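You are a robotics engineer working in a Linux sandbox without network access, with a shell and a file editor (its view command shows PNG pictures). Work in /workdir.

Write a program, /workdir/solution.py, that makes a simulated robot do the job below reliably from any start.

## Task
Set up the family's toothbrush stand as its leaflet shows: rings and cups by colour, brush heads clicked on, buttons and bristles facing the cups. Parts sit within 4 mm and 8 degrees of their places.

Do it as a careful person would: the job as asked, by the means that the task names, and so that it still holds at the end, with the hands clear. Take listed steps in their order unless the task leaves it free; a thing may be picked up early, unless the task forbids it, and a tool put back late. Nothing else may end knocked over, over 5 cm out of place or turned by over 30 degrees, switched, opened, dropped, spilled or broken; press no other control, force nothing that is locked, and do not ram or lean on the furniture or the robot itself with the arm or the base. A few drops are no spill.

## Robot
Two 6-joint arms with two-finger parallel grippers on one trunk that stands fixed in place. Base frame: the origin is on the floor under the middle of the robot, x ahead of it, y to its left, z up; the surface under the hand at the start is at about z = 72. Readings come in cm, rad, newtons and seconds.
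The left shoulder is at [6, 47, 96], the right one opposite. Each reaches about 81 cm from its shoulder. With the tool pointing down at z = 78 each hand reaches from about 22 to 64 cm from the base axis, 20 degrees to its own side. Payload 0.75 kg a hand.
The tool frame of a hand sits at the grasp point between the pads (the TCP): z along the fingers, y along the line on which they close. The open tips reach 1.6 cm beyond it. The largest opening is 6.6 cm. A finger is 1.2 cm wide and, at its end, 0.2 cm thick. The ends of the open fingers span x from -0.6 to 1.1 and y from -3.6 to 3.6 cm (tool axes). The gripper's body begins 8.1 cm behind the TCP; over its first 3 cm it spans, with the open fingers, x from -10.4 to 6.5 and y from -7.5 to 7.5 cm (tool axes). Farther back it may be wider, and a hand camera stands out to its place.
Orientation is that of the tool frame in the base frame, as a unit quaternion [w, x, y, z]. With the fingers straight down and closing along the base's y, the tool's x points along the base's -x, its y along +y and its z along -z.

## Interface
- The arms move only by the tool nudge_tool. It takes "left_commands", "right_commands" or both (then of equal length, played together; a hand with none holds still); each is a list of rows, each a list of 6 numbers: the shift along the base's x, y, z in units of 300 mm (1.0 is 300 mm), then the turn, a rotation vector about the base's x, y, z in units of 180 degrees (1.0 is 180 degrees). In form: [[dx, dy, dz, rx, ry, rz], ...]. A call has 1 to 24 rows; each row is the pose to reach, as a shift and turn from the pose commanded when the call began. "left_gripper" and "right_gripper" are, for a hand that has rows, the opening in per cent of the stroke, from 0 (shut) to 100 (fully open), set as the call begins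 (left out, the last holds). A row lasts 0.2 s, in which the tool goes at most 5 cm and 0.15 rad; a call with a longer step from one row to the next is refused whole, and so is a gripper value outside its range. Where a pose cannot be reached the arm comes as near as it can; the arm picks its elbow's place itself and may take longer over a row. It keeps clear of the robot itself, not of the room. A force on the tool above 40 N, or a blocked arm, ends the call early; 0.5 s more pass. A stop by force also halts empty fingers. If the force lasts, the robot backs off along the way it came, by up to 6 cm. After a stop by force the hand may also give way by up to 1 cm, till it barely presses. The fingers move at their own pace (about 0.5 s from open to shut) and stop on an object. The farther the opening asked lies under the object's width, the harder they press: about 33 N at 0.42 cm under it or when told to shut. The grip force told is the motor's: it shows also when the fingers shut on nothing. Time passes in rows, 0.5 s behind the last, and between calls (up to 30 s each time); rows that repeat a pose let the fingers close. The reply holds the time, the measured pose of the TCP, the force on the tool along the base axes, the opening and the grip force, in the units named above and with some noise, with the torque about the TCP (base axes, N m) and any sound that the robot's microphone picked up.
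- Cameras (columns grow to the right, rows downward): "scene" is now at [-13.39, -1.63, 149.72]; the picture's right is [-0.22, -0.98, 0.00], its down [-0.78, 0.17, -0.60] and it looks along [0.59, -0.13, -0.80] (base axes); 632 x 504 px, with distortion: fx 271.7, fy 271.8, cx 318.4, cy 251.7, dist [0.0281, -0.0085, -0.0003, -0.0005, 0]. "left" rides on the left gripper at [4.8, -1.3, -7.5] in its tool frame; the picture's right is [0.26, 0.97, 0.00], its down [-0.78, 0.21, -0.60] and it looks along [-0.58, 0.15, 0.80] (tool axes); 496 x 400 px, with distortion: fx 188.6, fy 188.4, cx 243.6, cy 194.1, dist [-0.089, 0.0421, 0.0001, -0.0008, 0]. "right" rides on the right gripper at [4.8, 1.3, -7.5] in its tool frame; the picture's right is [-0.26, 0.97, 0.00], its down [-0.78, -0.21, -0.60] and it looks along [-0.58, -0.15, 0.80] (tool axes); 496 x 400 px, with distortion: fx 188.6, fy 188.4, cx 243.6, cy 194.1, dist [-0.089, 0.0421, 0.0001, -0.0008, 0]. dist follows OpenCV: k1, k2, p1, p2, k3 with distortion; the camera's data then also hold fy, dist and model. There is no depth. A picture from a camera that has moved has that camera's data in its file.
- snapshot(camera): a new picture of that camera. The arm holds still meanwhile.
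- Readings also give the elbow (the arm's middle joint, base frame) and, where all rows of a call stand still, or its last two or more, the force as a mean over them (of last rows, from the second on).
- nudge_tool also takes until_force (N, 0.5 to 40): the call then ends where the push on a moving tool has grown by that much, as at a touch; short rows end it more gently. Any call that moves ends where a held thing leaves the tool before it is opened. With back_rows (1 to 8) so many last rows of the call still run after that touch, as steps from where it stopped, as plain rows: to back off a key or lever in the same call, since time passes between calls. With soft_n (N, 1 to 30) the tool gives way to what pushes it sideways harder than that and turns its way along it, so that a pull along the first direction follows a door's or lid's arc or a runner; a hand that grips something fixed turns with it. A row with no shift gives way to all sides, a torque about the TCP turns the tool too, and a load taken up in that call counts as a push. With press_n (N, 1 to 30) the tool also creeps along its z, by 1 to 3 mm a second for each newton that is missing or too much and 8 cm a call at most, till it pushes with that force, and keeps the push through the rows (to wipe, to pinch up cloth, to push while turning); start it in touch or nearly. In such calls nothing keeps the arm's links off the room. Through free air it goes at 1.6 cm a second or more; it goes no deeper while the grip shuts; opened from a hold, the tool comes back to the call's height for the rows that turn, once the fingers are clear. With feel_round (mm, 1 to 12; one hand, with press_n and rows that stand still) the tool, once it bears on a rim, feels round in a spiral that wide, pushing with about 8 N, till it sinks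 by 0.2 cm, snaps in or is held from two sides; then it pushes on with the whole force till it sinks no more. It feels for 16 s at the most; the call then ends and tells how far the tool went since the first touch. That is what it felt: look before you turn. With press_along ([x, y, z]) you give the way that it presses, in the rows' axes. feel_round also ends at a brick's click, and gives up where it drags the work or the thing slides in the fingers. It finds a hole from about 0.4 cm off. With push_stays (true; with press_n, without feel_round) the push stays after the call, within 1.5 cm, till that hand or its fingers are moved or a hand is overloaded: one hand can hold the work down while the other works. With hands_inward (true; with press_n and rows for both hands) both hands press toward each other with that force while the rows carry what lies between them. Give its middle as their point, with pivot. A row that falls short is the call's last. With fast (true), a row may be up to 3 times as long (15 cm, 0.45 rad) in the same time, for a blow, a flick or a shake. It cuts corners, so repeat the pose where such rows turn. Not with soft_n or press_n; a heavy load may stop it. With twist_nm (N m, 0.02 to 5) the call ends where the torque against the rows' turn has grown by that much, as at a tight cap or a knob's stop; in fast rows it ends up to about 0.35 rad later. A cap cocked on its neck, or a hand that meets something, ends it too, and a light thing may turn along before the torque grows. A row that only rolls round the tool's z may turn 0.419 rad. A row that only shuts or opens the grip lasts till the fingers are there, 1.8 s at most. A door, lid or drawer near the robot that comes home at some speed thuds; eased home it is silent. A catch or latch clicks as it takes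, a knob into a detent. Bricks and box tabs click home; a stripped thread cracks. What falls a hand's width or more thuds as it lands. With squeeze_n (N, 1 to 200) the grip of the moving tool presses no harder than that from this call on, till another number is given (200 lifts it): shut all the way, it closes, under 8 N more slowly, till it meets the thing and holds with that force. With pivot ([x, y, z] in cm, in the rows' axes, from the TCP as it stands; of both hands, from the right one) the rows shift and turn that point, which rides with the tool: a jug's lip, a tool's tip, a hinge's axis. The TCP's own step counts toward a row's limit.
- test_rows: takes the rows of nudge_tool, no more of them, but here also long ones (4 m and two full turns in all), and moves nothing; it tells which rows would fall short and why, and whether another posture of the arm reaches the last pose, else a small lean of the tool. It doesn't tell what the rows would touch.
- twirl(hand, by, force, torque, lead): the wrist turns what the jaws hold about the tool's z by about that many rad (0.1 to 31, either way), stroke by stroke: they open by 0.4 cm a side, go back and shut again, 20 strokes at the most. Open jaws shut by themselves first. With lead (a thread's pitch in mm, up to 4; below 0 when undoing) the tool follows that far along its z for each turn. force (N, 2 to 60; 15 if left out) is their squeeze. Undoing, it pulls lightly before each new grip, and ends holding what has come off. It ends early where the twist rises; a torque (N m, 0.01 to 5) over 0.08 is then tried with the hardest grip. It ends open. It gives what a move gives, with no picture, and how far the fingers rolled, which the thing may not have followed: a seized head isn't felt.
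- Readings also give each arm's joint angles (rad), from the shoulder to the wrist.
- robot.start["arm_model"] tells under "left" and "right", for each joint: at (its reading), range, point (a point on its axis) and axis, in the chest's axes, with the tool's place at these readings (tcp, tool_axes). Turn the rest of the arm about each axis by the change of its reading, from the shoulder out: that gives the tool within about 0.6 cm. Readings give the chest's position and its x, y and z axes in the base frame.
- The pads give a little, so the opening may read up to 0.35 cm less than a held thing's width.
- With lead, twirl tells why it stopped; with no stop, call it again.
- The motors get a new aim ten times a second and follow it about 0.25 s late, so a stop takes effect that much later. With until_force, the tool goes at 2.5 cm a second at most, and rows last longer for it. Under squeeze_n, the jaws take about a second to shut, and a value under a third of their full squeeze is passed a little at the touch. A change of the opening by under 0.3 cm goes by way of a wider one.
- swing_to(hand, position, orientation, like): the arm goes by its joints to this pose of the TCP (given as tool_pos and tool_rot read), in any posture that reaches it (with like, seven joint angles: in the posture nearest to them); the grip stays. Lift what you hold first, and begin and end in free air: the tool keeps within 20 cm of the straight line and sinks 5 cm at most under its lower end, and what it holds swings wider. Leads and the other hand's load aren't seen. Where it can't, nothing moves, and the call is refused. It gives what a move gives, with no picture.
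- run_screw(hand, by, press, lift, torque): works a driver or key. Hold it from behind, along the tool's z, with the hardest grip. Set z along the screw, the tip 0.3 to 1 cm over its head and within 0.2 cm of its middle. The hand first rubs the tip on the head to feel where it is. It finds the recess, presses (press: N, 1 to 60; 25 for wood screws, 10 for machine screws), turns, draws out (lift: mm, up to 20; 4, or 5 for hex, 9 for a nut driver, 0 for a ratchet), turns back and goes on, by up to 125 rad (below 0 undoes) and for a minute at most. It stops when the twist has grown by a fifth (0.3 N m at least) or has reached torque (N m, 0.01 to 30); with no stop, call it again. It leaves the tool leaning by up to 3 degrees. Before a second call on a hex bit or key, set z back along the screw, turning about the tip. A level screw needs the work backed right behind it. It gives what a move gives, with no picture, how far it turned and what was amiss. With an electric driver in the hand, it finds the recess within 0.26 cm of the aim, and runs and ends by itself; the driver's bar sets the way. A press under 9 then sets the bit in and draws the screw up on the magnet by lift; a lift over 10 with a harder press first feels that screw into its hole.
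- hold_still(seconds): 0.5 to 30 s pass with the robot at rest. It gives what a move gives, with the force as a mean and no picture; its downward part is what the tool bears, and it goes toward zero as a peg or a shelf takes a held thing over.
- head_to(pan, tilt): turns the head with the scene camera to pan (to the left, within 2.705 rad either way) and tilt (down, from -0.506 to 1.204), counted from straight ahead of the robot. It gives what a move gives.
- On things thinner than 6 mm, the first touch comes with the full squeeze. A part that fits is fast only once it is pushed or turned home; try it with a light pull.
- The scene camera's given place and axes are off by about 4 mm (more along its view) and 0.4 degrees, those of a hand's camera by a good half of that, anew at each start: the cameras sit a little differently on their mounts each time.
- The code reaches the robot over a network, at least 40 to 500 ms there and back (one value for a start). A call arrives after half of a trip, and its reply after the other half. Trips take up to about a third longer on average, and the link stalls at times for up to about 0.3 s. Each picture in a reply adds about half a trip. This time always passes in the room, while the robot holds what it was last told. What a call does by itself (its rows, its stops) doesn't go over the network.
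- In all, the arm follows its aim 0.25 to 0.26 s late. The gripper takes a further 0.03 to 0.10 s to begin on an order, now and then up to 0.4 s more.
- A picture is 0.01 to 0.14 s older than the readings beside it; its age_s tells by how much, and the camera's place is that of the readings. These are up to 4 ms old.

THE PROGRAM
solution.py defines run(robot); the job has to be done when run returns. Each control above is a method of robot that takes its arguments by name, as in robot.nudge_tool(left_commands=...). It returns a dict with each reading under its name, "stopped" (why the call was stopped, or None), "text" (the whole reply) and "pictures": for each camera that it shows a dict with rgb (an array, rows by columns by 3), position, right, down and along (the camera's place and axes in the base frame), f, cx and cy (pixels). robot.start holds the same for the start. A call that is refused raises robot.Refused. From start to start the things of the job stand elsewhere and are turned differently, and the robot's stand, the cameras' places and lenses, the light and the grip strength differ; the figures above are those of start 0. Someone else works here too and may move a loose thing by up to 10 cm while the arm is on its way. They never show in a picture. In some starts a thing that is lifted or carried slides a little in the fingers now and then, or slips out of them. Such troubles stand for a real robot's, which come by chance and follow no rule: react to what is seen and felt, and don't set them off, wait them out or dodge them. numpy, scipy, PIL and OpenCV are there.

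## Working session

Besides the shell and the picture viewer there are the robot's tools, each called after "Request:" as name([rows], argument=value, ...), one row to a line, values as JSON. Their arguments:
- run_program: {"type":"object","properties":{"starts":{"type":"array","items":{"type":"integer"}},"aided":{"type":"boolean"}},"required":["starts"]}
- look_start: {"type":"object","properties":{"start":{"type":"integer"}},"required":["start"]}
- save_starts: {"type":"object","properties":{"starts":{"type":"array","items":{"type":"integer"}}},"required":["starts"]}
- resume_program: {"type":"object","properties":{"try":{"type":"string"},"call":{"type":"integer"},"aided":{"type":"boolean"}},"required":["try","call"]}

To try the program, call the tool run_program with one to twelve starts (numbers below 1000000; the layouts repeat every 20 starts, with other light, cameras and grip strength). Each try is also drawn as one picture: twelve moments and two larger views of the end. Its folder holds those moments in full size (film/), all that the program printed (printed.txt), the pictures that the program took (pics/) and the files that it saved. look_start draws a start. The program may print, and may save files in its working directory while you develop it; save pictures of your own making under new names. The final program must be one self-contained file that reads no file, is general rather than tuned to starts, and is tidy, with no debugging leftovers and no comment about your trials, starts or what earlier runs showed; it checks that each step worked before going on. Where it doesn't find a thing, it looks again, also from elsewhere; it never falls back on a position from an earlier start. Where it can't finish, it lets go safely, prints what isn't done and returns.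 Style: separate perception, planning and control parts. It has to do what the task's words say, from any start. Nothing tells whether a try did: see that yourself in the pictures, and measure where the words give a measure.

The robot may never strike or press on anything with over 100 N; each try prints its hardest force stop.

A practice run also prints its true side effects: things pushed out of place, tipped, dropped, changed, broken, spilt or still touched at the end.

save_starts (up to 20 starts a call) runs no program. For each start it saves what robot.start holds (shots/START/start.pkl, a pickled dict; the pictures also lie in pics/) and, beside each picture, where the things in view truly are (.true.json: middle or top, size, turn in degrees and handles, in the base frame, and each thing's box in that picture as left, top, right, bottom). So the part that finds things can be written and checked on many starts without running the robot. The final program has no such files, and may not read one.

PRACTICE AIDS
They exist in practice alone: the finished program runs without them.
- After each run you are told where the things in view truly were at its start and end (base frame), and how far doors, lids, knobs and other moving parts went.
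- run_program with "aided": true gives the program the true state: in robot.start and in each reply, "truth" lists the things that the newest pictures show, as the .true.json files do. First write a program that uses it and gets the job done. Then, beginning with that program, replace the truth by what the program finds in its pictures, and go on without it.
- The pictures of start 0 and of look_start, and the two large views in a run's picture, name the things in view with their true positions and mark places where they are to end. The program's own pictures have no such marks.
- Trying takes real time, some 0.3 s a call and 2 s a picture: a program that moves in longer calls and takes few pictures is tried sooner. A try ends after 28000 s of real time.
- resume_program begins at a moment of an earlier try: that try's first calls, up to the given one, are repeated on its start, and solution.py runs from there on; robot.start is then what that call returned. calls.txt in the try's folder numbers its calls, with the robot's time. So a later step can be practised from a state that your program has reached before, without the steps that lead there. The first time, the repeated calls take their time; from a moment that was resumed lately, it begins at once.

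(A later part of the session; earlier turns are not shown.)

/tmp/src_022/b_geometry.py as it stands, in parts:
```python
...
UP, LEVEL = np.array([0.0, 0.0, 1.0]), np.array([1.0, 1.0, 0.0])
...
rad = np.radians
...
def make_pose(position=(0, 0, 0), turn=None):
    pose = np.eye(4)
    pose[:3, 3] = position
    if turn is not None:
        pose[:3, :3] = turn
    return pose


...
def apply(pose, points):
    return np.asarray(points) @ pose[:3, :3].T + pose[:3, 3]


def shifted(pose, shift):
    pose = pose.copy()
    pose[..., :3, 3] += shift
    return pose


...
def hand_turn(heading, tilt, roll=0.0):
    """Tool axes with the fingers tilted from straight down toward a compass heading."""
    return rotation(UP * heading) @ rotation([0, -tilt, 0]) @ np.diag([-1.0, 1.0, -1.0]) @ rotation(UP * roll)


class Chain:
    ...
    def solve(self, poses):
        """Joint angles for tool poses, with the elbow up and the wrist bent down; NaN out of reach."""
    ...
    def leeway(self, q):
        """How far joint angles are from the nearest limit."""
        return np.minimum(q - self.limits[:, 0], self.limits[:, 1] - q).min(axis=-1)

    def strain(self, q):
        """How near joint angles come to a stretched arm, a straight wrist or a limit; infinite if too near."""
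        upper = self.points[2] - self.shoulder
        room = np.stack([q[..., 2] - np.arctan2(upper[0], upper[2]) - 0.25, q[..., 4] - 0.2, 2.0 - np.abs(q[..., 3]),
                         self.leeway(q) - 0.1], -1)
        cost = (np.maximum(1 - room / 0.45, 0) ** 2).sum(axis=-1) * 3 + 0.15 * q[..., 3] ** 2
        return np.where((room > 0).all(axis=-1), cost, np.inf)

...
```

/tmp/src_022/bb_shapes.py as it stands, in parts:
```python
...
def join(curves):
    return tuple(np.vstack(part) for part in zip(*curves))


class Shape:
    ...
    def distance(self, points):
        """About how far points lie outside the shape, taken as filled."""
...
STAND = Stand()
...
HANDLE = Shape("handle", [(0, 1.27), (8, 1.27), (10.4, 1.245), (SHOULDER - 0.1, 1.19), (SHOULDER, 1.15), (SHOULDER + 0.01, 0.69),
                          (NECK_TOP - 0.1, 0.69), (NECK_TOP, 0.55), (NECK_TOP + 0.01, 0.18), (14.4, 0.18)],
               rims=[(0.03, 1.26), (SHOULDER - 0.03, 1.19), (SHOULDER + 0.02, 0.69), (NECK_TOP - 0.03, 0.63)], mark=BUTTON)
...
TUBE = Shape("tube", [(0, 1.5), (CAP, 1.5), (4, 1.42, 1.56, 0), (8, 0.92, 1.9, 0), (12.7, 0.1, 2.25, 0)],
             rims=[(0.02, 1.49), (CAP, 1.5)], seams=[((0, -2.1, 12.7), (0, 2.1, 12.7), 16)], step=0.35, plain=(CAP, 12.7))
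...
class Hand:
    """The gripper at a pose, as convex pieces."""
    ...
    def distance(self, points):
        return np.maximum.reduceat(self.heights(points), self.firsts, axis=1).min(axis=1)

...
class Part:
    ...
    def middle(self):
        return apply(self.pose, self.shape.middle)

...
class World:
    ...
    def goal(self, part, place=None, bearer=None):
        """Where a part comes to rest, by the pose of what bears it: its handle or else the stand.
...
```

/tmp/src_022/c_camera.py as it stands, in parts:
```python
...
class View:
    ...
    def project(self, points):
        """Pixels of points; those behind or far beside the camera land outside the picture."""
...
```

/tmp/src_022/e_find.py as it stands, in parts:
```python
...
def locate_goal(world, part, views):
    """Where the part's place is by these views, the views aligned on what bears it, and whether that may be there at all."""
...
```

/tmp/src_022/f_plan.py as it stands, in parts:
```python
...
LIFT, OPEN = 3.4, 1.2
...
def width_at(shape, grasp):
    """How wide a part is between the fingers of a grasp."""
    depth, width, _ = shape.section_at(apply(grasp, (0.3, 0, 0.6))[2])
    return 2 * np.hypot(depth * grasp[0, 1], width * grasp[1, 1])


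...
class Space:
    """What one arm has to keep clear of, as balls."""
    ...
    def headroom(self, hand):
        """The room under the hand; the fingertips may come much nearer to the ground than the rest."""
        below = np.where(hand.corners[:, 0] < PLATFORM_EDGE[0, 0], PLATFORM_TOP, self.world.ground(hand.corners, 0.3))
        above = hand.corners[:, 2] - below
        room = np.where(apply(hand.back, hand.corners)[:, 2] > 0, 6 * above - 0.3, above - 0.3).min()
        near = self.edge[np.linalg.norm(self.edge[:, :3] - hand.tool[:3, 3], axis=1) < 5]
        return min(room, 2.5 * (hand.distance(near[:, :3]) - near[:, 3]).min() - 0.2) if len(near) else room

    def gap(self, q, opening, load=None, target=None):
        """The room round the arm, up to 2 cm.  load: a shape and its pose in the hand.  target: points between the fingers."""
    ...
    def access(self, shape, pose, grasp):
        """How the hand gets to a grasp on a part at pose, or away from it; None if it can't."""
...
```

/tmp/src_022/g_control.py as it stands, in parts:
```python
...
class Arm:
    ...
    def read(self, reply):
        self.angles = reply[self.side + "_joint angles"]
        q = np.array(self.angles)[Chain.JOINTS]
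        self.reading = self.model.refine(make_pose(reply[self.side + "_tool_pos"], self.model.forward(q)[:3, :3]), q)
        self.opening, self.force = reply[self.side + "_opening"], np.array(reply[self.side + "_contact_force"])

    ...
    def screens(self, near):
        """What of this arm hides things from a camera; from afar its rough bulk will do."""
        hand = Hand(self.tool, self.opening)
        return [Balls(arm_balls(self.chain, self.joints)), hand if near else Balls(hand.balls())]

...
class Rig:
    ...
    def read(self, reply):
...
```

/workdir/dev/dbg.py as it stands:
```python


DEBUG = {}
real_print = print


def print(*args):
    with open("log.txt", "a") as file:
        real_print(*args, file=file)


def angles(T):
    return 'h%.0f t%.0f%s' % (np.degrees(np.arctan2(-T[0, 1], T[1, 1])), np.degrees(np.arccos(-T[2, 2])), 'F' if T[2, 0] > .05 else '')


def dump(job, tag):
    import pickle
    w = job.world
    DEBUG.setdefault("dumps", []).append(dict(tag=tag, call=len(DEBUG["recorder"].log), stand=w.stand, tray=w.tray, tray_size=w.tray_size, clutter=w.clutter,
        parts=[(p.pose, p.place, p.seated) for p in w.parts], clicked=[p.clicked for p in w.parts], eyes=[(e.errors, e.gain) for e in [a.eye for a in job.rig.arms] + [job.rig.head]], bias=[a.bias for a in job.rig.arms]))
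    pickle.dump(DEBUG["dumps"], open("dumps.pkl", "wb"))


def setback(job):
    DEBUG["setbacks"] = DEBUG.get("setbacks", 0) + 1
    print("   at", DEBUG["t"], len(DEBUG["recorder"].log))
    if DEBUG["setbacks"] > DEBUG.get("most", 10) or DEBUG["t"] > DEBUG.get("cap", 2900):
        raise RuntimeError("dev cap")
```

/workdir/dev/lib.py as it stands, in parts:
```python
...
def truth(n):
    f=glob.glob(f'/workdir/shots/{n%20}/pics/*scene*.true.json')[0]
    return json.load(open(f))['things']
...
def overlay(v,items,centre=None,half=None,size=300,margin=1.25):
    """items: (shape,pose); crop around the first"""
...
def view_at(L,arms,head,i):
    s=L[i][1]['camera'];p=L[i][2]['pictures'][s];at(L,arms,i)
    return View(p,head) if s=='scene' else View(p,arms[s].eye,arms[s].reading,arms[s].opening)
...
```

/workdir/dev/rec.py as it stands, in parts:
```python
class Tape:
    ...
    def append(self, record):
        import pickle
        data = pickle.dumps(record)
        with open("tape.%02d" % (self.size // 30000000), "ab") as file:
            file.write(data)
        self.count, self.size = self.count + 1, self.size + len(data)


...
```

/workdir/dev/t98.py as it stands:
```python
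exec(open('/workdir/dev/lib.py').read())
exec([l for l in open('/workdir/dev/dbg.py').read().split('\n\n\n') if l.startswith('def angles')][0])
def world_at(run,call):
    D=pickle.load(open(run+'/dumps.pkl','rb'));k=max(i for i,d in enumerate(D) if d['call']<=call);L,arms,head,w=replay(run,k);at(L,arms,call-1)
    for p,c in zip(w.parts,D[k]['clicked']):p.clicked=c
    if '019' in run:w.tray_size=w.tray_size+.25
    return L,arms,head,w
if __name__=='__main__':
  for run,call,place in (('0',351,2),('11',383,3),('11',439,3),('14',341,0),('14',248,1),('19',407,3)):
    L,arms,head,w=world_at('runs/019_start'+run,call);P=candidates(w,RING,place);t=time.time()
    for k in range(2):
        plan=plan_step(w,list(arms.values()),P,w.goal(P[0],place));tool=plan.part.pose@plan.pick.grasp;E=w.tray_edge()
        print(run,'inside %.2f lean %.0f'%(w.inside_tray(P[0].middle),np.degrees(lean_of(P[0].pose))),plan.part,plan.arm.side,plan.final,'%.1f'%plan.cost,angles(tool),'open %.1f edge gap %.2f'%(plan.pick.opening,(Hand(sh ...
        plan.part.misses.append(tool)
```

```bash
cd /workdir; export OMP_NUM_THREADS=1 OPENBLAS_NUM_THREADS=1; cat > dev/t117.py <<'E'
exec(open('/workdir/dev/t98.py').read().split("if __name__")[0])
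L,arms,head,w=world_at('runs/022_start109',799);A=list(arms.values())
p=next(p for p in w.parts if p.shape is TUBE);g=w.goal(p);print(g[:3,3])
for arm in A:
  sp=Space(w,arm,without=[p]);ch=arm.chain;print(arm.side,ch.shoulder)
  for height in (3.4,4.5,6,7.5,9):
    for bite in (.3,.9):
      rows=[]
      for tilt in (35,42,50,58,66,75,82,90):
        for heading in range(-60,61,10):
          gr=make_pose(UP*height,hand_turn(rad(heading+180),rad(tilt),0))@make_pose((-.3,0,-bite));tool=g@gr
          st=[ch.strain(ch.solve(shifted(tool,UP*z))) for z in (0,LIFT+1.5)]
          if not np.isfinite(st).all():continue
          q=ch.solve(tool);wd=width_at(TUBE,gr);a=sp.access(TUBE,g,gr)
          rows.append('h%d t%d s%.1f gap%.1f head%.1f self%.2f %s'%(heading,tilt,max(st),sp.gap(q,wd+1),sp.headroom(Hand(tool,wd+1)),Hand(tool,wd).distance(apply(g,TUBE.cloud)).min(),'OK%.1f'%a.cost if a else '-'))
      print(height,bite,len(rows),' | '.join([r for r in rows if 'OK' in r][:5] or sorted(rows,key=lambda r:-float(r.split()[3][3:]))[:4]))
E
python3 dev/t117.py; grep -h "^orange tube" runs/022_start*/log.txt | grep final
```

```text
[62.211 -3.544 73.476]
left [ 6.188 47.166 96.261]
3.4 0.3 0 
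3.4 0.9 0 
4.5 0.3 0 
4.5 0.9 0 
6 0.3 0 
6 0.9 0 
7.5 0.3 0 
7.5 0.9 0 
9 0.3 0 
9 0.9 0 
right [  5.283 -47.232  96.147]
3.4 0.3 0 
3.4 0.9 5 h20 t58 s4.8 gap-0.2 head1.5 self0.00 - | h30 t50 s5.1 gap-1.0 head1.9 self-0.05 - | h40 t50 s5.4 gap-1.1 head1.9 self-0.00 - | h50 t50 s4.5 gap-1.2 head1.9 self0.01 -
4.5 0.3 4 h20 t58 s4.8 gap-0.4 head2.3 self-0.08 - | h30 t50 s4.9 gap-1.2 head2.6 self-0.05 - | h40 t50 s5.1 gap-1.2 head2.6 self-0.01 - | h50 t58 s5.4 gap-1.2 head2.3 self-0.02 -
4.5 0.9 7 h20 t58 s4.5 gap-0.2 head2.6 self-0.04 - | h20 t66 s7.4 gap-0.2 head1.2 self-0.02 - | h20 t50 s3.8 gap-0.4 head3.0 self-0.04 - | h30 t50 s4.7 gap-1.0 head3.0 self-0.05 -
6 0.3 7 h20 t66 s6.4 gap-0.4 head2.4 self-0.07 - | h20 t58 s4.3 gap-0.5 head3.8 self-0.07 - | h20 t50 s3.6 gap-0.6 head4.1 self-0.12 - | h30 t50 s4.3 gap-1.2 head4.1 self-0.07 -
6 0.9 12 h20 t58 s4.0 gap-0.3 head4.1 self-0.02 - | h20 t66 s6.4 gap-0.3 head2.7 self-0.02 - | h20 t50 s3.3 gap-0.5 head4.5 self-0.07 - | h30 t50 s4.1 gap-1.1 head4.5 self-0.07 -
7.5 0.3 14 h10 t58 s3.3 gap-0.1 head5.3 self-0.08 - | h10 t66 s3.5 gap-0.1 head3.9 self-0.03 - | h20 t66 s5.5 gap-0.5 head3.9 self-0.09 - | h20 t58 s3.8 gap-0.6 head5.3 self-0.10 -
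7.5 0.9 17 h10 t58 s3.0 gap0.0 head5.6 self-0.06 OK2.7 | h10 t66 s3.2 gap0.1 head4.2 self-0.03 OK2.3
9 0.3 18 h10 t58 s2.9 gap-0.2 head6.8 self-0.06 - | h10 t66 s3.0 gap-0.2 head5.4 self-0.06 - | h10 t75 s5.3 gap-0.2 head4.0 self-0.06 - | h10 t50 s3.5 gap-0.3 head7.1 self-0.06 -
9 0.9 18 h10 t66 s2.8 gap0.0 head5.7 self-0.06 OK2.8 | h10 t75 s5.2 gap0.0 head4.1 self-0.06 OK2.9
orange tube 0 left final 8.5 h-30 t50 h-10 t50 1617.9 917
orange tube 0 left final 6.0 h-20 t35 h0 t35 1397.8 726
orange tube 0 left final 9.6 h-74 t50 h-9 t50 1451.8 789
orange tube 0 left final 8.8 h10 t50 h-10 t50 1265.2 706
orange tube 0 left final 5.3 h-20 t35 h0 t35 1437.6 780
orange tube 0 left final 6.8 h90 t29F h0 t66 1301.8 709
orange tube 0 left final 7.5 h10 t50 h-10 t50 1513.4 874
orange tube 0 left final 6.2 h-20 t34 h0 t35 1776.0 988
```

```bash
cd /workdir; export OMP_NUM_THREADS=1 OPENBLAS_NUM_THREADS=1; cat > dev/t118.py <<'E'
exec(open('/workdir/dev/t98.py').read().split("if __name__")[0])
print([(n,[t['centre'][:2] for t in truth(n) if 'handle' in t['name']][0]) for n in range(20)])
L,arms,head,w=world_at('runs/022_start109',799);A=list(arms.values())
p=next(p for p in w.parts if p.shape is TUBE);g=w.goal(p)
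arm=A[1];sp=Space(w,arm,without=[p]);ch=arm.chain;print(ch.limits.T);upper = ch.points[2] - ch.shoulder;lead=np.arctan2(upper[0], upper[2]);print(lead,np.linalg.norm(upper),np.linalg.norm(ch.points[4]-ch.points[2]))
for height,bite in ((4.5,.3),(4.5,.9),(6,.9),(7.5,.9)):
  for tilt in (42,50,58,66):
    for heading in (0,10,15,20):
          gr=make_pose(UP*height,hand_turn(rad(heading+180),rad(tilt),0))@make_pose((-.3,0,-bite));tool=g@gr
          q=ch.solve(tool);q2=ch.solve(shifted(tool,UP*4.9));wd=width_at(TUBE,gr)
          if np.isfinite(q).all():print(height,bite,tilt,heading,q.round(2),'elbow %.2f %.2f leeway %.2f %.2f gap %.2f'%(q[2]-lead,q2[2]-lead,ch.leeway(q),ch.leeway(q2),sp.gap(q,wd+1)))
E
python3 dev/t118.py
```

```text
[(0, [57.5, 22.0]), (1, [57.5, 22.0]), (2, [57.5, 22.0]), (3, [57.5, 27.0]), (4, [57.5, 22.0]), (5, [62.5, 12.0]), (6, [57.5, 32.0]), (7, [62.5, 27.0]), (8, [62.5, 27.0]), (9, [62.5, 17.0]), (10, [57.5, 22.0]), (11, [57.5, 32.0]), (12, [57.5, 22.0]), (13, [57.5, 32.0]), (14, [57.5, 27.0]), (15, [62.5, 27.0]), (16, [57.5, 22.0]), (17, [57.5, 17.0]), (18, [57.5, 22.0]), (19, [57.5, 27.0])]
[[-3.054 -1.815  0.035 -3.054 -1.833 -3.054]
 [ 3.054  1.222  3.107  3.054  2.199  3.054]]
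0.19583534927219248 30.587005647496788 30.00295892132097
4.5 0.3 42 10 [ 0.75  1.31  0.41 -0.51  0.83  0.8 ] elbow 0.22 0.23 leeway -0.09 -0.01 gap -0.28
4.5 0.3 42 15 [ 0.74  1.25  0.55 -0.47  0.72  0.72] elbow 0.35 0.36 leeway -0.03 0.06 gap -0.47
4.5 0.3 42 20 [ 0.72  1.21  0.63 -0.4   0.64  0.6 ] elbow 0.43 0.44 leeway 0.01 0.10 gap -0.79
4.5 0.3 50 0 [ 0.81  1.37  0.36 -0.79  0.88  1.15] elbow 0.16 0.23 leeway -0.15 -0.04 gap 0.29
4.5 0.3 50 10 [ 0.77  1.21  0.7  -0.82  0.62  1.12] elbow 0.50 0.53 leeway 0.01 0.11 gap -0.08
4.5 0.3 50 15 [ 0.75  1.17  0.78 -0.8   0.52  1.05] elbow 0.59 0.61 leeway 0.05 0.15 gap -0.28
4.5 0.3 50 20 [ 0.73  1.14  0.84 -0.74  0.42  0.94] elbow 0.65 0.67 leeway 0.08 0.18 gap -0.54
4.5 0.3 58 0 [ 0.83  1.3   0.59 -1.09  0.77  1.46] elbow 0.39 0.45 leeway -0.08 0.03 gap 0.45
4.5 0.3 58 10 [ 0.79  1.18  0.83 -1.22  0.54  1.52] elbow 0.64 0.68 leeway 0.04 0.14 gap 0.07
4.5 0.3 58 15 [ 0.77  1.15  0.91 -1.28  0.43  1.53] elbow 0.72 0.75 leeway 0.07 0.18 gap -0.17
4.5 0.3 58 20 [ 0.74  1.12  0.97 -1.35  0.33  1.55] elbow 0.77 0.81 leeway 0.10 0.21 gap -0.39
4.5 0.3 66 0 [ 0.85  1.3   0.67 -1.38  0.76  1.73] elbow 0.48 0.55 leeway -0.08 0.04 gap 0.53
4.5 0.3 66 10 [ 0.8   1.19  0.91 -1.62  0.56  1.91] elbow 0.71 0.77 leeway 0.03 0.14 gap 0.15
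4.5 0.3 66 15 [ 0.78  1.16  0.98 -1.77  0.47  2.02] elbow 0.79 0.84 leeway 0.06 0.18 gap -0.09
4.5 0.3 66 20 [ 0.75  1.13  1.04 -1.96  0.39  2.16] elbow 0.85 0.90 leeway 0.09 0.20 gap -0.31
4.5 0.9 42 10 [ 0.76  1.26  0.5  -0.53  0.8   0.83] elbow 0.31 0.31 leeway -0.04 0.04 gap -0.09
4.5 0.9 42 15 [ 0.74  1.21  0.61 -0.49  0.7   0.74] elbow 0.42 0.42 leeway 0.01 0.09 gap -0.33
4.5 0.9 42 20 [ 0.72  1.18  0.68 -0.42  0.62  0.62] elbow 0.49 0.49 leeway 0.05 0.13 gap -0.64
4.5 0.9 50 0 [ 0.81  1.32  0.47 -0.82  0.85  1.2 ] elbow 0.27 0.31 leeway -0.09 0.01 gap 0.48
4.5 0.9 50 10 [ 0.78  1.18  0.75 -0.84  0.61  1.15] elbow 0.55 0.57 leeway 0.04 0.14 gap 0.11
4.5 0.9 50 15 [ 0.76  1.14  0.83 -0.82  0.51  1.08] elbow 0.63 0.65 leeway 0.08 0.18 gap -0.13
4.5 0.9 50 20 [ 0.73  1.11  0.89 -0.77  0.41  0.97] elbow 0.69 0.71 leeway 0.11 0.20 gap -0.40
4.5 0.9 58 0 [ 0.83  1.27  0.65 -1.11  0.76  1.49] elbow 0.45 0.50 leeway -0.05 0.06 gap 0.64
4.5 0.9 58 10 [ 0.79  1.16  0.88 -1.25  0.54  1.56] elbow 0.69 0.72 leeway 0.07 0.17 gap 0.26
4.5 0.9 58 15 [ 0.77  1.12  0.96 -1.32  0.43  1.58] elbow 0.76 0.79 leeway 0.10 0.20 gap 0.02
4.5 0.9 58 20 [ 0.75  1.09  1.01 -1.4   0.33  1.6 ] elbow 0.82 0.85 leeway 0.13 0.23 gap -0.25
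4.5 0.9 66 0 [ 0.85  1.27  0.73 -1.4   0.76  1.76] elbow 0.53 0.60 leeway -0.05 0.07 gap 0.73
4.5 0.9 66 10 [ 0.81  1.17  0.95 -1.65  0.56  1.95] elbow 0.76 0.81 leeway 0.05 0.17 gap 0.35
4.5 0.9 66 15 [ 0.78  1.13  1.03 -1.8   0.48  2.06] elbow 0.83 0.88 leeway 0.09 0.20 gap 0.11
4.5 0.9 66 20 [ 0.76  1.11  1.08 -2.    0.4   2.2 ] elbow 0.89 0.93 leeway 0.11 0.23 gap -0.16
6 0.9 42 10 [ 0.76  1.23  0.51 -0.52  0.82  0.82] elbow 0.32 0.29 leeway -0.01 0.06 gap -0.19
6 0.9 42 15 [ 0.74  1.18  0.62 -0.47  0.72  0.73] elbow 0.42 0.40 leeway 0.04 0.11 gap -0.43
6 0.9 42 20 [ 0.72  1.15  0.69 -0.4   0.64  0.6 ] elbow 0.49 0.48 leeway 0.08 0.15 gap -0.68
6 0.9 50 0 [ 0.81  1.28  0.49 -0.81  0.86  1.18] elbow 0.29 0.30 leeway -0.06 0.03 gap 0.37
6 0.9 50 10 [ 0.78  1.15  0.76 -0.82  0.62  1.13] elbow 0.57 0.57 leeway 0.08 0.16 gap -0.01
6 0.9 50 15 [ 0.76  1.11  0.84 -0.8   0.52  1.05] elbow 0.64 0.65 leeway 0.11 0.20 gap -0.23
6 0.9 50 20 [ 0.73  1.08  0.9  -0.74  0.43  0.94] elbow 0.70 0.71 leeway 0.14 0.23 gap -0.49
6 0.9 58 0 [ 0.83  1.23  0.67 -1.1   0.77  1.47] elbow 0.47 0.51 leeway -0.01 0.09 gap 0.51
6 0.9 58 10 [ 0.79  1.12  0.9  -1.22  0.54  1.52] elbow 0.70 0.72 leeway 0.10 0.20 gap 0.12
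6 0.9 58 15 [ 0.77  1.09  0.97 -1.28  0.44  1.53] elbow 0.77 0.80 leeway 0.13 0.23 gap -0.08
6 0.9 58 20 [ 0.75  1.06  1.02 -1.34  0.33  1.54] elbow 0.83 0.85 leeway 0.16 0.26 gap -0.34
6 0.9 66 0 [ 0.85  1.23  0.75 -1.39  0.76  1.75] elbow 0.56 0.61 leeway -0.01 0.10 gap 0.58
6 0.9 66 10 [ 0.81  1.13  0.97 -1.62  0.56  1.92] elbow 0.78 0.82 leeway 0.09 0.20 gap 0.21
6 0.9 66 15 [ 0.78  1.1   1.05 -1.77  0.47  2.02] elbow 0.85 0.89 leeway 0.12 0.23 gap 0.01
6 0.9 66 20 [ 0.76  1.07  1.1  -1.96  0.39  2.15] elbow 0.91 0.94 leeway 0.15 0.26 gap -0.26
7.5 0.9 42 10 [ 0.76  1.21  0.51 -0.51  0.84  0.8 ] elbow 0.32 0.26 leeway 0.01 0.07 gap -0.26
7.5 0.9 42 15 [ 0.74  1.16  0.62 -0.46  0.74  0.71] elbow 0.42 0.38 leeway 0.07 0.13 gap -0.49
7.5 0.9 42 20 [ 0.72  1.12  0.69 -0.39  0.67  0.59] elbow 0.49 0.46 leeway 0.10 0.17 gap -0.75
7.5 0.9 50 0 [ 0.81  1.25  0.5  -0.8   0.88  1.16] elbow 0.31 0.29 leeway -0.03 0.05 gap 0.31
7.5 0.9 50 10 [ 0.78  1.12  0.77 -0.8   0.64  1.1 ] elbow 0.57 0.56 leeway 0.10 0.18 gap -0.09
7.5 0.9 50 15 [ 0.76  1.08  0.85 -0.77  0.54  1.02] elbow 0.65 0.64 leeway 0.14 0.22 gap -0.33
7.5 0.9 50 20 [ 0.73  1.05  0.9  -0.7   0.45  0.9 ] elbow 0.71 0.70 leeway 0.17 0.25 gap -0.55
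7.5 0.9 58 0 [ 0.83  1.2   0.68 -1.09  0.78  1.45] elbow 0.49 0.50 leeway 0.02 0.11 gap 0.43
7.5 0.9 58 10 [ 0.79  1.09  0.91 -1.19  0.55  1.49] elbow 0.71 0.72 leeway 0.13 0.22 gap 0.05
7.5 0.9 58 15 [ 0.77  1.06  0.98 -1.24  0.44  1.49] elbow 0.78 0.79 leeway 0.17 0.26 gap -0.15
7.5 0.9 58 20 [ 0.75  1.03  1.03 -1.28  0.34  1.48] elbow 0.84 0.85 leeway 0.19 0.29 gap -0.41
7.5 0.9 66 0 [ 0.85  1.2   0.77 -1.37  0.77  1.73] elbow 0.58 0.62 leeway 0.02 0.13 gap 0.50
7.5 0.9 66 10 [ 0.81  1.1   0.99 -1.59  0.56  1.88] elbow 0.79 0.82 leeway 0.13 0.23 gap 0.12
7.5 0.9 66 15 [ 0.78  1.06  1.06 -1.73  0.47  1.98] elbow 0.87 0.89 leeway 0.16 0.26 gap -0.08
7.5 0.9 66 20 [ 0.76  1.04  1.12 -1.91  0.38  2.1 ] elbow 0.92 0.95 leeway 0.18 0.29 gap -0.34
```

```bash
cd /workdir; show(){ grep -v "again\|cand" runs/022_start$1/log.txt | awk -v pat="$2" '/^(handle|head|[a-z]* ring|[a-z]* cup|orange tube) [0-9]/{buf=""} {buf=buf"\n"$0} $0~pat{print buf; n=14; next} n>0{print; n--}' | grep -v "glide 0\.[257]" | sed 's/\[array.*//' | cut -c1-130; }; show 100 "handle doesn"; echo =========; show 119 "handle doesn"
```

```text
handle 0 left final 0.6 h-75 t35 h-60 t35 235.3 151
   presence riY:5
   presence riB:4 riY:5
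   seen 0.47 n 182 [-0.09  0.2   0.  ] lean 0.2 253.2 161
   at grasp [ 0.2 -0.5 -0. ]
   gripped 2.49 2.54 [-0.7 -0.3 -1. ] 164
   held 0.52 n 125 spread 0.04 [ 0.11  0.08 -0.05] [ 0.   1.2 -0. ] 2.49  0.52 0.52 0.42 0.34 0.28 0.23
   held 0.44 n 136 spread 0.04 [-0.31  0.2   0.27] [-0.8 -2.4  0.6] 2.49  0.44 0.39 0.31 0.25 0.23 0.17
   goal fit 0.38 n 681 spread 0.04 [-0.01  0.28  0.07] 
   held 0.49 n 270 spread 0.02 [-0.01 -0.24 -0.11] [ 1.1  1.2 -0.8] 2.49  0.49 0.46 0.34 0.25 0.27 0.24
   hover aside 0.58 above 0.09 lean 2.0 turn -0.3 276.4 173
   goal fit 0.39 n 674 spread 0.04 [-0.03  0.26  0.03] 
   held 0.51 n 276 spread 0.02 [ 0.02  0.04 -0.01] [-0.2  0.2  0.2] 2.49  0.51 0.51 0.35 0.26 0.24 0.24
   hover aside 0.18 above -0.26 lean 0.4 turn 0.3 279.2 176
   glide 0 [ 1.3 -3.8 -1. ] [-0.6  0.5  4.5]
   goal fit 0.39 n 666 spread 0.04 [-0.01  0.18 -0.01] 
   held 0.50 n 272 spread 0.02 [-0.03  0.    0.06] [ 0.  -0.1 -0. ] 2.49  0.50 0.50 0.35 0.24 0.26 0.24
   hover aside 0.39 above -0.28 lean 0.4 turn 0.0 288.6 184
   goal fit 0.37 n 698 spread 0.04 [-0.    0.16 -0.04] 
   held 0.50 n 271 spread 0.02 [ 0.01  0.01 -0.04] [ 0.   0.1 -0. ] 2.49  0.50 0.50 0.35 0.25 0.26 0.25
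   hover aside 0.17 above 0.21 lean 0.1 turn 0.4 291.0 187
   glide 0 [ 2.3 -2.   1.7] [-5.9  3.8 10.2]
   goal fit 0.38 n 671 spread 0.04 [ 0.01  0.18 -0.03] 
   held 0.51 n 285 spread 0.02 [ 0.41  0.04 -0.32] [-0.3  5.5  0.3] 2.49  0.51 0.51 0.36 0.25 0.24 0.23
   hover aside 0.52 above -0.07 lean 5.6 turn -0.5 301.5 196
   goal fit 0.36 n 718 spread 0.04 [-0.05 -0.11  0.  ] 
   held 0.52 n 285 spread 0.02 [0.   0.12 0.08] [-0.5 -0.1  0.5] 2.49  0.52 0.51 0.34 0.28 0.24 0.24
   hover aside 0.10 above -0.16 lean 0.5 turn -0.5 305.7 199
   glide 0 [ 3.  -1.2 -1.8] [-0.5  0.3  4.6]
   goal fit 0.35 n 714 spread 0.03 [-0.04 -0.12 -0.02] 
   held 0.50 n 272 spread 0.02 [ 0.06 -0.11 -0.03] [ 0.5  0.8 -0.5] 2.49  0.50 0.49 0.31 0.29 0.26 0.24
   hover aside 0.35 above -0.12 lean 1.3 turn 0.1 316.1 208
   goal fit 0.33 n 741 spread 0.04 [-0.08 -0.11 -0.01] 
   held 0.51 n 275 spread 0.02 [-0.02  0.02 -0.01] [ 0. -0. -0.] 2.49  0.45 0.51 0.33 0.27 0.25 0.25
   hover aside 0.24 above 0.12 lean 0.3 turn -0.2 318.9 211
   glide 0 [ 1.6 -0.4  0.7] [-3.1  1.3  2. ]
   goal fit 0.35 n 722 spread 0.03 [-0.05 -0.14 -0.  ] 
   held 0.51 n 283 spread 0.02 [-0.    0.09  0.01] [-0.5 -0.2  0.5] 2.49  0.51 0.49 0.34 0.26 0.27 0.25
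   hover aside 0.24 above 0.02 lean 0.6 turn 0.0 329.4 220
   glide 0 [ 2.6 -1.1 -0.4] [-1.7  3.8  4.8]
   goal fit 0.34 n 719 spread 0.03 [-0.06 -0.12 -0.03] 
   held 0.50 n 279 spread 0.02 [ 0.11 -0.01 -0.11] [-0.   1.4  0. ] 2.49  0.50 0.50 0.31 0.30 0.29 0.25
   hover aside 0.19 above -0.08 lean 1.4 turn -0.4 340.1 229
   glide 0 [4.7 1.5 1.3] [-1.5  2.7  5.3]
Setback: the handle doesn't go into its place.
   at 349.4 235
   held 0.53 n 128 spread 0.04 [-0.04  0.05  0.11] [-0.3 -1.8  0.2] 2.49  0.47 0.53 0.36 0.34 0.24 0.21
   held 0.49 n 123 spread 0.04 [ 0.05 -0.17 -0.07] [ 0.8  1.  -0.7] 2.49  0.49 0.49 0.44 0.34 0.23 0.22
   goal fit 0.37 n 770 spread 0.04 [0.01 0.25 0.05] 
   held 0.50 n 279 spread 0.02 [-0.02  0.13 -0.13] [-0.6  0.9  0.6] 2.49  0.50 0.50 0.40 0.28 0.25 0.25
   hover aside 0.16 above 0.56 lean 1.1 turn 0.0 372.3 247
   goal fit 0.35 n 766 spread 0.04 [-0.08 -0.16  0.01] 
   held 0.51 n 282 spread 0.02 [0.   0.01 0.1 ] [ 0.1 -0.2 -0.1] 2.49  0.46 0.51 0.34 0.29 0.29 0.26
   hover aside 0.41 above -0.01 lean 0.2 turn -0.1 375.1 250
   goal fit 0.33 n 775 spread 0.04 [-0.05 -0.13 -0.02] 
   held 0.52 n 284 spread 0.02 [-0.01  0.01  0.  ] [-0.  -0.1  0. ] 2.49  0.46 0.52 0.35 0.28 0.28 0.25
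   hover aside 0.22 above 0.06 lean 0.1 turn 0.2 377.6 253
=========

handle 3 right final 1.5 h74 t35 h20 t35 460.6 255
   seen 0.56 n 165 [-0.17  0.03  0.07] lean 0.7 479.9 265
   at grasp [-0.1  0.  -0.3]
   gripped 2.48 2.54 [-0.3  0.1 -0.5] 268
   held 0.60 n 124 spread 0.03 [ 0.02 -0.04  0.05] [ 0.5  0.3 -0.3] 2.48  0.60 0.60 0.31 0.36 0.28 0.25
   held 0.54 n 123 spread 0.03 [-0.02  0.05 -0.05] [-0.2 -0.2  0.2] 2.48  0.54 0.53 0.29 0.19 0.19 0.20
   goal fit 0.36 n 639 spread 0.04 [ 0.2  -0.09  0.14] 
   held 0.39 n 278 spread 0.02 [-0.02  0.03 -0.23] [-0.1  1.   0.1] 2.48  0.39 0.39 0.28 0.25 0.23 0.24
   hover aside 0.30 above 0.53 lean 0.5 turn -0.2 509.8 279
   goal fit 0.36 n 635 spread 0.04 [ 0.24 -0.02  0.05] 
   held 0.41 n 277 spread 0.02 [ 0.02 -0.01  0.2 ] [ 0.  -0.2 -0. ] 2.48  0.41 0.41 0.29 0.25 0.26 0.27
   hover aside 0.23 above -0.19 lean 0.4 turn -0.1 513.0 282
   glide 0 [3.6 0.8 1.1] [-6.2 -5.7  7.6]
   goal fit 0.36 n 617 spread 0.04 [ 0.19 -0.07  0.09] 
   held 0.45 n 280 spread 0.02 [ 0.24  0.03 -0.19] [-0.3  3.   0.2] 2.46  0.45 0.45 0.31 0.24 0.25 0.25
   hover aside 0.42 above -0.57 lean 3.4 turn 0.2 524.7 291
   goal fit 0.36 n 603 spread 0.04 [ 0.21 -0.01  0.06] 
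   held 0.43 n 281 spread 0.02 [-0.01  0.01 -0.02] [-0.   0.4  0. ] 2.46  0.43 0.43 0.28 0.22 0.24 0.24
   hover aside 0.22 above -0.28 lean 0.8 turn -0.4 528.5 294
   glide 0 [3.6 2.5 1.2] [-1.9 -1.9  7. ]
   goal fit 0.36 n 618 spread 0.04 [ 0.13 -0.17  0.14] 
   held 0.38 n 277 spread 0.02 [-0.02  0.05 -0.23] [-0.3 -0.2  0.3] 2.43  0.38 0.40 0.29 0.23 0.25 0.24
   hover aside 0.28 above 0.07 lean 0.2 turn -0.0 539.1 302
   glide 0 [3.6 1.2 2.6] [-3.6 -4.7  6.9]
   goal fit 0.36 n 620 spread 0.04 [ 0.26 -0.01  0.05] 
   held 0.46 n 280 spread 0.02 [ 0.21 -0.06  0.1 ] [ 0.4  2.6 -0.3] 2.43  0.46 0.46 0.36 0.31 0.25 0.27
   hover aside 0.33 above -0.11 lean 2.6 turn -0.1 551.0 311
   goal fit 0.37 n 622 spread 0.04 [ 0.17 -0.12  0.11] 
   held 0.38 n 279 spread 0.02 [-0.02  0.03 -0.26] [-0.   0.4  0. ] 2.43  0.38 0.41 0.27 0.24 0.25 0.24
   hover aside 0.13 above 0.28 lean 0.6 turn -0.0 554.5 314
   glide 0 [3.2 0.9 2.7] [-4.6 -5.4  9.8]
   goal fit 0.37 n 592 spread 0.04 [-0.02  0.16  0.13] 
   held 0.36 n 276 spread 0.02 [ 0.24 -0.06 -0.08] [ 0.3  1.3 -0.3] 2.43  0.36 0.39 0.30 0.23 0.23 0.24
   hover aside 0.17 above 0.16 lean 1.0 turn -0.6 566.6 323
   glide 0 [2.5 3.6 0.1] [-6.9 -6.4  7.1]
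   goal fit 0.36 n 612 spread 0.04 [-0.03  0.18  0.13] 
   held 0.42 n 280 spread 0.02 [ 0.22  0.01 -0.35] [-0.1  5.4  0. ] 2.43  0.42 0.42 0.32 0.24 0.25 0.25
   hover aside 0.54 above 0.15 lean 5.7 turn -0.1 577.6 331
   goal fit 0.38 n 591 spread 0.03 [0.   0.19 0.14] 
   held 0.43 n 281 spread 0.02 [ 0.03 -0.01  0.35] [ 0.  -1.1 -0. ] 2.43  0.37 0.43 0.31 0.25 0.25 0.22
   hover aside 0.32 above -0.13 lean 1.3 turn -0.1 583.5 334
   goal fit 0.37 n 606 spread 0.04 [-0.    0.17  0.12] 
   held 0.41 n 282 spread 0.02 [ 0.01 -0.   -0.01] [-0.   0.1  0. ] 2.43  0.41 0.41 0.30 0.25 0.22 0.23
   hover aside 0.10 above 0.03 lean 0.1 turn 0.1 587.1 337
   glide 0 [ 0.5  0.7 -0.2] [-4.4 -3.6  2.6]
Setback: the handle doesn't go into its place.
   at 599.0 344
   held 0.54 n 122 spread 0.05 [-0.28 -0.12  0.43] [ 0.6 -5.2 -0.7] 2.43  0.54 0.56 0.31 0.29 0.28 0.21
   held 0.58 n 121 spread 0.04 [ 0.22  0.03 -0.23] [-0.2  2.4  0.1] 2.43  0.58 0.58 0.34 0.31 0.25 0.27
   goal fit 0.41 n 547 spread 0.04 [-0.01  0.19  0.12] 
   held 0.49 n 293 spread 0.02 [ 0.05  0.07 -0.23] [-0.4  3.   0.4] 2.43  0.49 0.49 0.29 0.25 0.23 0.25
   hover aside 0.46 above 0.15 lean 3.3 turn -1.0 619.8 354
   goal fit 0.38 n 584 spread 0.04 [ 0.04 -0.18  0.11] 
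   held 0.43 n 294 spread 0.02 [-0.24 -0.   -0.03] [-0.2 -0.8  0.2] 2.43 slid 0.30 0.43 0.29 0.24 0.24 0.21
   hover aside 0.59 above 0.25 lean 1.0 turn 0.9 624.5 357
   goal fit 0.39 n 546 spread 0.04 [0.02 0.18 0.05] 
   held 0.51 n 294 spread 0.02 [ 0.21 -0.01  0.04] [ 0.2  0.7 -0.2] 2.43  0.51 0.51 0.30 0.26 0.26 0.26
   hover aside 0.75 above -0.56 lean 1.3 turn -0.4 627.6 360
   goal fit 0.37 n 574 spread 0.04 [ 0.06 -0.16  0.15] 
   held 0.40 n 293 spread 0.02 [-0.25  0.   -0.07] [ 0.  -0.9 -0. ] 2.43  0.40 0.42 0.26 0.27 0.25 0.20
```

```bash
cd /workdir; cat src/d_fit.py | sed -n 1,125p; sed -n 95,178p src/bb_shapes.py
```

```text
# ======================================================================================
# Perception: fitting a shape's edges to pictures
# ======================================================================================

def freedom(shift, turn, axes=np.eye(3)):
    """The expected shifts and turns along and about three axes, as columns of six numbers."""
    columns = np.kron(np.eye(2), axes) * np.r_[np.broadcast_to(shift, 3), np.broadcast_to(turn, 3)]
    return columns[:, np.abs(columns).sum(axis=0) > 0]


class Traces:
    """The picture edges found across each edge point of a shape, in one view."""

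    STEP = 0.5

    def __init__(self, view, shape, pose, pivot, columns, reach, screens):
        points, tangents = shape.edges(apply(inverse(pose), view.position))
        points, tangents = apply(pose, points), tangents @ pose[:3, :3].T
        seen = view.sees(points, screens)
        points, tangents = points[seen], tangents[seen]
        self.view, self.count, self.pixels = view, len(points), view.project(points)
        if self.count < 6:
            return
        along = unit(view.project(points + 0.01 * tangents) - self.pixels)
        self.normals = along[:, ::-1] * [1, -1]
        slope = np.stack([((view.project(points + 0.01 * axis) - self.pixels) * self.normals).sum(axis=1) / 0.01
                          for axis in np.eye(3)], -1)
        spoke = points - pose[:3, 3]
        spoke -= 0.9 * np.outer(spoke @ pose[:3, 2] - getattr(shape, "height", 0) / 2, pose[:3, 2])
        outward = np.sign((slope * spoke).sum(axis=1))
        self.rows = np.c_[slope, np.cross(points - pivot, slope)] @ columns
        self.nuisance = np.c_[slope * view.doubt, outward * 0.2]
        reach = np.clip(reach * np.median(np.linalg.norm(self.rows, axis=1)), 2, 40)
        self.offsets = np.arange(-int(reach / self.STEP) - 1, int(reach / self.STEP) + 2) * self.STEP
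        spots = self.pixels[:, None] + self.normals[:, None] * self.offsets[:, None]
        gx, gy = view.gradients_at(spots)
        across = np.linalg.norm(gx * self.normals[:, :1, None] + gy * self.normals[:, 1:, None], axis=2)
        slant = np.linalg.norm(gx * along[:, :1, None] + gy * along[:, 1:, None], axis=2)
        left, mid, right = across[:, :-2], across[:, 1:-1], across[:, 2:]
        peak = (mid >= left) & (mid > right) & view.shows(spots[:, 1:-1])
        clean = np.maximum(mid - 1.2 * slant[:, 1:-1] - 1.5, 0) * peak
        self.strength = clean / (clean + 5)
        self.places = self.offsets[1:-1] + self.STEP * (right - left) / np.maximum(2 * (2 * mid - left - right), 1e-6) * peak

    def table(self, width):
        """For each point and each offset, how well a picture edge lies there."""
        table = self.strength.copy()
        for k in range(1, min(int(2.5 * width / self.STEP) + 1, table.shape[1])):
            fall = np.exp(-0.5 * (k * self.STEP / width) ** 2)
            table[:, k:] = np.maximum(table[:, k:], self.strength[:, :-k] * fall)
            table[:, :-k] = np.maximum(table[:, :-k], self.strength[:, k:] * fall)
        return np.pad(table, ((0, 0), (1, 1)))

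    def score(self, table, trials):
        index = np.clip(np.rint((trials @ self.rows.T - self.offsets[0]) / self.STEP), 0, table.shape[1] - 1)
        return table[np.arange(self.count), index.astype(int)].sum(axis=1)

    def nearest(self, expected, width):
        """The edge that best answers each point: its offset and its weight."""
        merit = self.strength * np.exp(-0.5 * ((self.places - expected[:, None]) / width) ** 2)
        best = (np.arange(self.count), merit.argmax(axis=1))
        return self.places[best], merit[best]


class Fit:
    """Moves a shape, within its freedom, till its edges lie on those in the views.

    support tells how well they then do, and mark how well the shape's front was seen.
    """

    def __init__(self, shape, pose, views, columns, pivot=None, screens=(), search=True):
        self.pose, self.support, self.count, self.slips, self.mark = pose, 0.0, 0, {}, 0.0
        self.covariance = columns @ columns.T
        pivot = apply(pose, shape.middle) if pivot is None else np.asarray(pivot)
        value = np.zeros(columns.shape[1])
        for reach in ((2.5, 0.6) if search else ()) + (0, 0, 0):
            traces = [Traces(v, shape, self.pose, pivot + columns[:3] @ value, columns, reach, screens) for v in views]
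            self.traces = [t for t in traces if t.count >= 6]
            if not self.traces:
                self.pose, self.support, self.count, self.slips = pose, 0.0, 0, {}
                return
            value = value + (self.search(value, reach / 2.5) if reach else self.settle(value))
            move = columns @ value
            self.pose = make_pose(pivot + move[:3], rotation(move[3:])) @ make_pose(-pivot) @ pose
        self.covariance = columns @ np.linalg.inv(self.hessian) @ columns.T

    @property
    def spread(self):
        return np.sqrt(np.linalg.eigvalsh(self.covariance[:3, :3])[-1])

    @property
    def merit(self):
        return self.support + 0.2 * self.mark

    def aligned(self, view):
        """The view, shifted so that the shape lies just where the view shows it."""
        return view.moved(-self.slips[view], 0.02) if view in self.slips else view

    def search(self, value, size):
        """Random trials round the best few so far, in ever closer rounds."""
        chance = np.random.default_rng(0)
        best = np.zeros((1, len(value)))
        scale = np.median(np.concatenate([np.linalg.norm(t.rows, axis=1) for t in self.traces]))
        sway = np.sqrt(np.mean(np.vstack([t.rows for t in self.traces]) ** 2, axis=0))
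        for share in (1.2, 0.4, 0.2, 0.1, 0.05):
            width = float(np.clip(0.2 * share * size * scale, 0.6, 2.0))
            steps = np.minimum(size, share * size * scale / np.maximum(sway, 1e-6)) if share < 1 else share * size
            trials = np.repeat(best, 500 // len(best) * (3 if share > 1 else 1), axis=0)
            trials = np.vstack([best, trials + chance.normal(size=trials.shape) * steps])
            merit = sum(t.score(t.table(width), trials) for t in self.traces) / sum(t.count for t in self.traces)
            merit -= 0.008 * ((trials + value) ** 2).sum(axis=1)
            best = trials[np.argsort(-merit)[:12]]
        return best[0]

    def settle(self, value):
        """Weighted least squares; each view may be off as a whole by its doubt."""
        step, slips = np.zeros(len(value)), [np.zeros(4) for _ in self.traces]
        for width in (1.3, 0.9, 0.7):
            hessian, gradient, parts, self.merits = np.eye(len(value)), -value.copy(), [], []
            for trace, slip in zip(self.traces, slips):
                place, weight = trace.nearest(trace.rows @ step + trace.nuisance @ slip, width)
                self.merits.append(weight)
                weight = weight / 0.6 ** 2
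        z, depth, width, offset = self.rows.T
        _, d_depth, d_width, d_offset = self.slopes.T
        angle = np.linspace(0, 2 * np.pi, 49)[:, None]
        cos, sin, rise = np.cos(angle), np.sin(angle), eye[2] - z
        facing = (width * cos * (eye[0] - offset - depth * cos - (d_offset + d_depth * cos) * rise)
                  + depth * sin * (eye[1] - width * sin - d_width * sin * rise))
        k, i = np.nonzero(facing[:-1] * facing[1:] < 0)
        at = (k + facing[k, i] / (facing[k, i] - facing[k + 1, i])) * 2 * np.pi / 48
        cos, sin = np.cos(at), np.sin(at)
        points = np.c_[offset[i] + depth[i] * cos, width[i] * sin, z[i]]
        return points, unit(np.c_[d_offset[i] + d_depth[i] * cos, d_width[i] * sin, np.ones(len(i))])

    def edges(self, eye):
        points, tangents = join([self.outline(eye), self.creases])
        seen = ~self.hides(points, eye)
        return points[seen], tangents[seen]


class Mark:
    """Patches of another colour that tell a part's front.

    Patches and what may hide them are studs that point forward (back, front, y, z, radius).  tone rates
    pixels from 0 to 1 as being of the mark, within a window (half width, half height, distance from the axis).
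    slide: how far along the axis the mark may lie from where the part's outline puts it.
    """

    def __init__(self, patches, others, window, tone, slide):
        self.studs = np.array(patches + others, np.float32)
        self.patches, self.window, self.tone, self.slide = len(patches), window, tone, slide
        self.middle = UP * self.studs[:self.patches, 3].mean()

    def seen(self, eye, points):
        """Whether the sight lines through the points first meet a patch; all in the part's frame."""
        back, front, y, z, radius = (self.studs - np.r_[eye[0], eye, 0]).astype(np.float32).T[..., None, None]
        dx, dy, dz = np.moveaxis(points - eye + 1e-6, -1, 0).astype(np.float32)
        square = dy * dy + dz * dz
        nearest = (y * dy + z * dz) / square
        depth = nearest ** 2 - (y * y + z * z - radius ** 2) / square
        half = np.sqrt(np.maximum(depth, 0))
        enter = np.maximum(nearest - half, np.minimum(back / dx, front / dx))
        enter[(depth < 0) | (enter > np.minimum(nearest + half, np.maximum(back / dx, front / dx)))] = np.inf
        return enter[:self.patches].min(axis=0) < enter[self.patches:].min(axis=0)


def darkness(rgb):
    light = rgb.sum(axis=-1)
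    return 2.2 - 2.8 * light / np.percentile(light + 1, 80, axis=0)


def blueness(rgb):
    blue = (rgb[..., 2] - rgb[..., 0]) / (rgb[..., 0] + 100)
    return 1.8 * blue / max(np.percentile(blue, 96), 0.05) - 0.15


class Stand:
    """The stand, with its origin at the mouth of the middle socket and the cups' wells toward -x."""

    PLACES = (12.35, 5.15, -5.15, -12.35)
    SOCKET_FLOOR, DECK, WELL_FLOOR, TRAY, TABLE = -1.7, -1.0, -1.6, -2.3, -3.2
    FRONT, LABELS, WELLS, STEP, BACK, HALF_WIDTH = -11.3, -10.0, -6.4, -2.9, 2.8, 16.0
    middle = np.array([-3.0, 0, 0])

    def __init__(self):
        curves = [circle((0, 0, 0), 1.77)]
        for y in self.PLACES:
            curves += [circle((0, y, 0), 1.57), circle((0, y, 0), 1.96), circle((self.WELLS, y, self.DECK), 2.5)]
            corners = [(self.LABELS + 0.6 * a, y + 2.2 * b, self.DECK) for a, b in ((1, 1), (1, -1), (-1, -1), (-1, 1))]
            curves += [line(a, b, 8) for a, b in zip(corners, corners[1:] + corners)]
        self.creases = join(curves)

    def top(self, points, margin=0.0):
        x, inside = points[..., 0], np.abs(points[..., 1]) < self.HALF_WIDTH + margin
        inside &= (x > self.FRONT - margin) & (x < self.BACK + margin)
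        return np.where(inside, np.where(x > self.STEP - margin, 0, self.DECK), -np.inf)

    def edges(self, eye):
        return self.creases


COLOURS = ("blue", "pink", "green", "yellow")
STAND = Stand()
SHOULDER, NECK_TOP, CLICK, CAP = 11.8, 12.7, 0.9, 2.5
BUTTON = Mark([(1.15, 1.28, -0.02, 8.3, 0.5)], [(-1.1, 1.1, 0, 8.3, 1.2)], (0.95, 1.0, 0.8), darkness, 0.08)
BRISTLES = Mark([(0.2, 1.04, y, z, 0.15) for y in (-0.3, 0, 0.3) for z in (6.2, 6.9)],
```

```bash
cd /workdir; export OMP_NUM_THREADS=1 OPENBLAS_NUM_THREADS=1; cat > dev/t119.py <<'E'
exec(open('/workdir/dev/t98.py').read().split("if __name__")[0])
ims=[]
for s,call,place in ((100,176,0),(100,199,0),(119,282,3),(119,337,3)):
    L,arms,head,w=world_at('runs/022_start%d'%s,call)
    idx=[i for i in range(call-4,call) if L[i][0]=='snapshot'][-2:]
    V=[view_at(L,arms,head,i) for i in idx];V[1].doubt=.25
    for v,i in zip(V,idx):v.screens=[sc for o in arms.values() if o.side!=L[i][1]['camera'] for sc in o.screens(True)]
    part=min((p for p in w.parts if p.shape is HANDLE and not p.seated),key=lambda p:abs(p.middle[1]-w.goal(p,place)[1,3]));part.place=place;part.pose=None
    g,A,_=locate_goal(w,part,V)
    t=min((t for t in L[idx[-1]][2]['truth'] if 'handle' in t['name']),key=lambda t:np.linalg.norm(t['centre']-g[:3,3]-UP*10));print(t['centre'],t['tilt'],g[:3,3])
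    stand=shifted(w.stand,(g-w.goal(part))[:3,3])
    for v in A:
        c=v.project(g[:3,3]+UP*1.7);ims.append(overlay(v,[(STAND,stand)],c,v.focal*6/np.linalg.norm(v.position-g[:3,3]),400))
cv2.imwrite('/tmp/a.png',np.vstack([np.hstack(ims[:4]),np.hstack(ims[4:])]))
E
python3 dev/t119.py
```

```text
   goal fit 0.37 n 711 spread 0.04 [-0.03  0.26  0.03] [array([-0.,  0.,  0.]), array([ 0.03, -0.05, -0.01])]
[56.9, 14.1, 83.4] 0 [57.422 14.194 73.404]
   goal fit 0.35 n 751 spread 0.04 [-0.05 -0.11  0.01] [array([-0., -0., -0.]), array([-0.05, -0.  ,  0.16])]
[56.9, 13.9, 83.6] 0 [57.397 13.825 73.383]
   goal fit 0.34 n 660 spread 0.04 [ 0.23 -0.04  0.01] [array([ 0.01, -0.  , -0.  ]), array([-0.14,  0.03,  0.16])]
[57.0, -7.2, 83.5] 1 [57.283 -6.185 73.199]
   goal fit 0.36 n 627 spread 0.04 [-0.    0.17  0.12] [array([-0.,  0.,  0.]), array([ 0.12, -0.08, -0.08])]
[57.0, -6.8, 83.9] 1 [57.046 -5.979 73.316]
```

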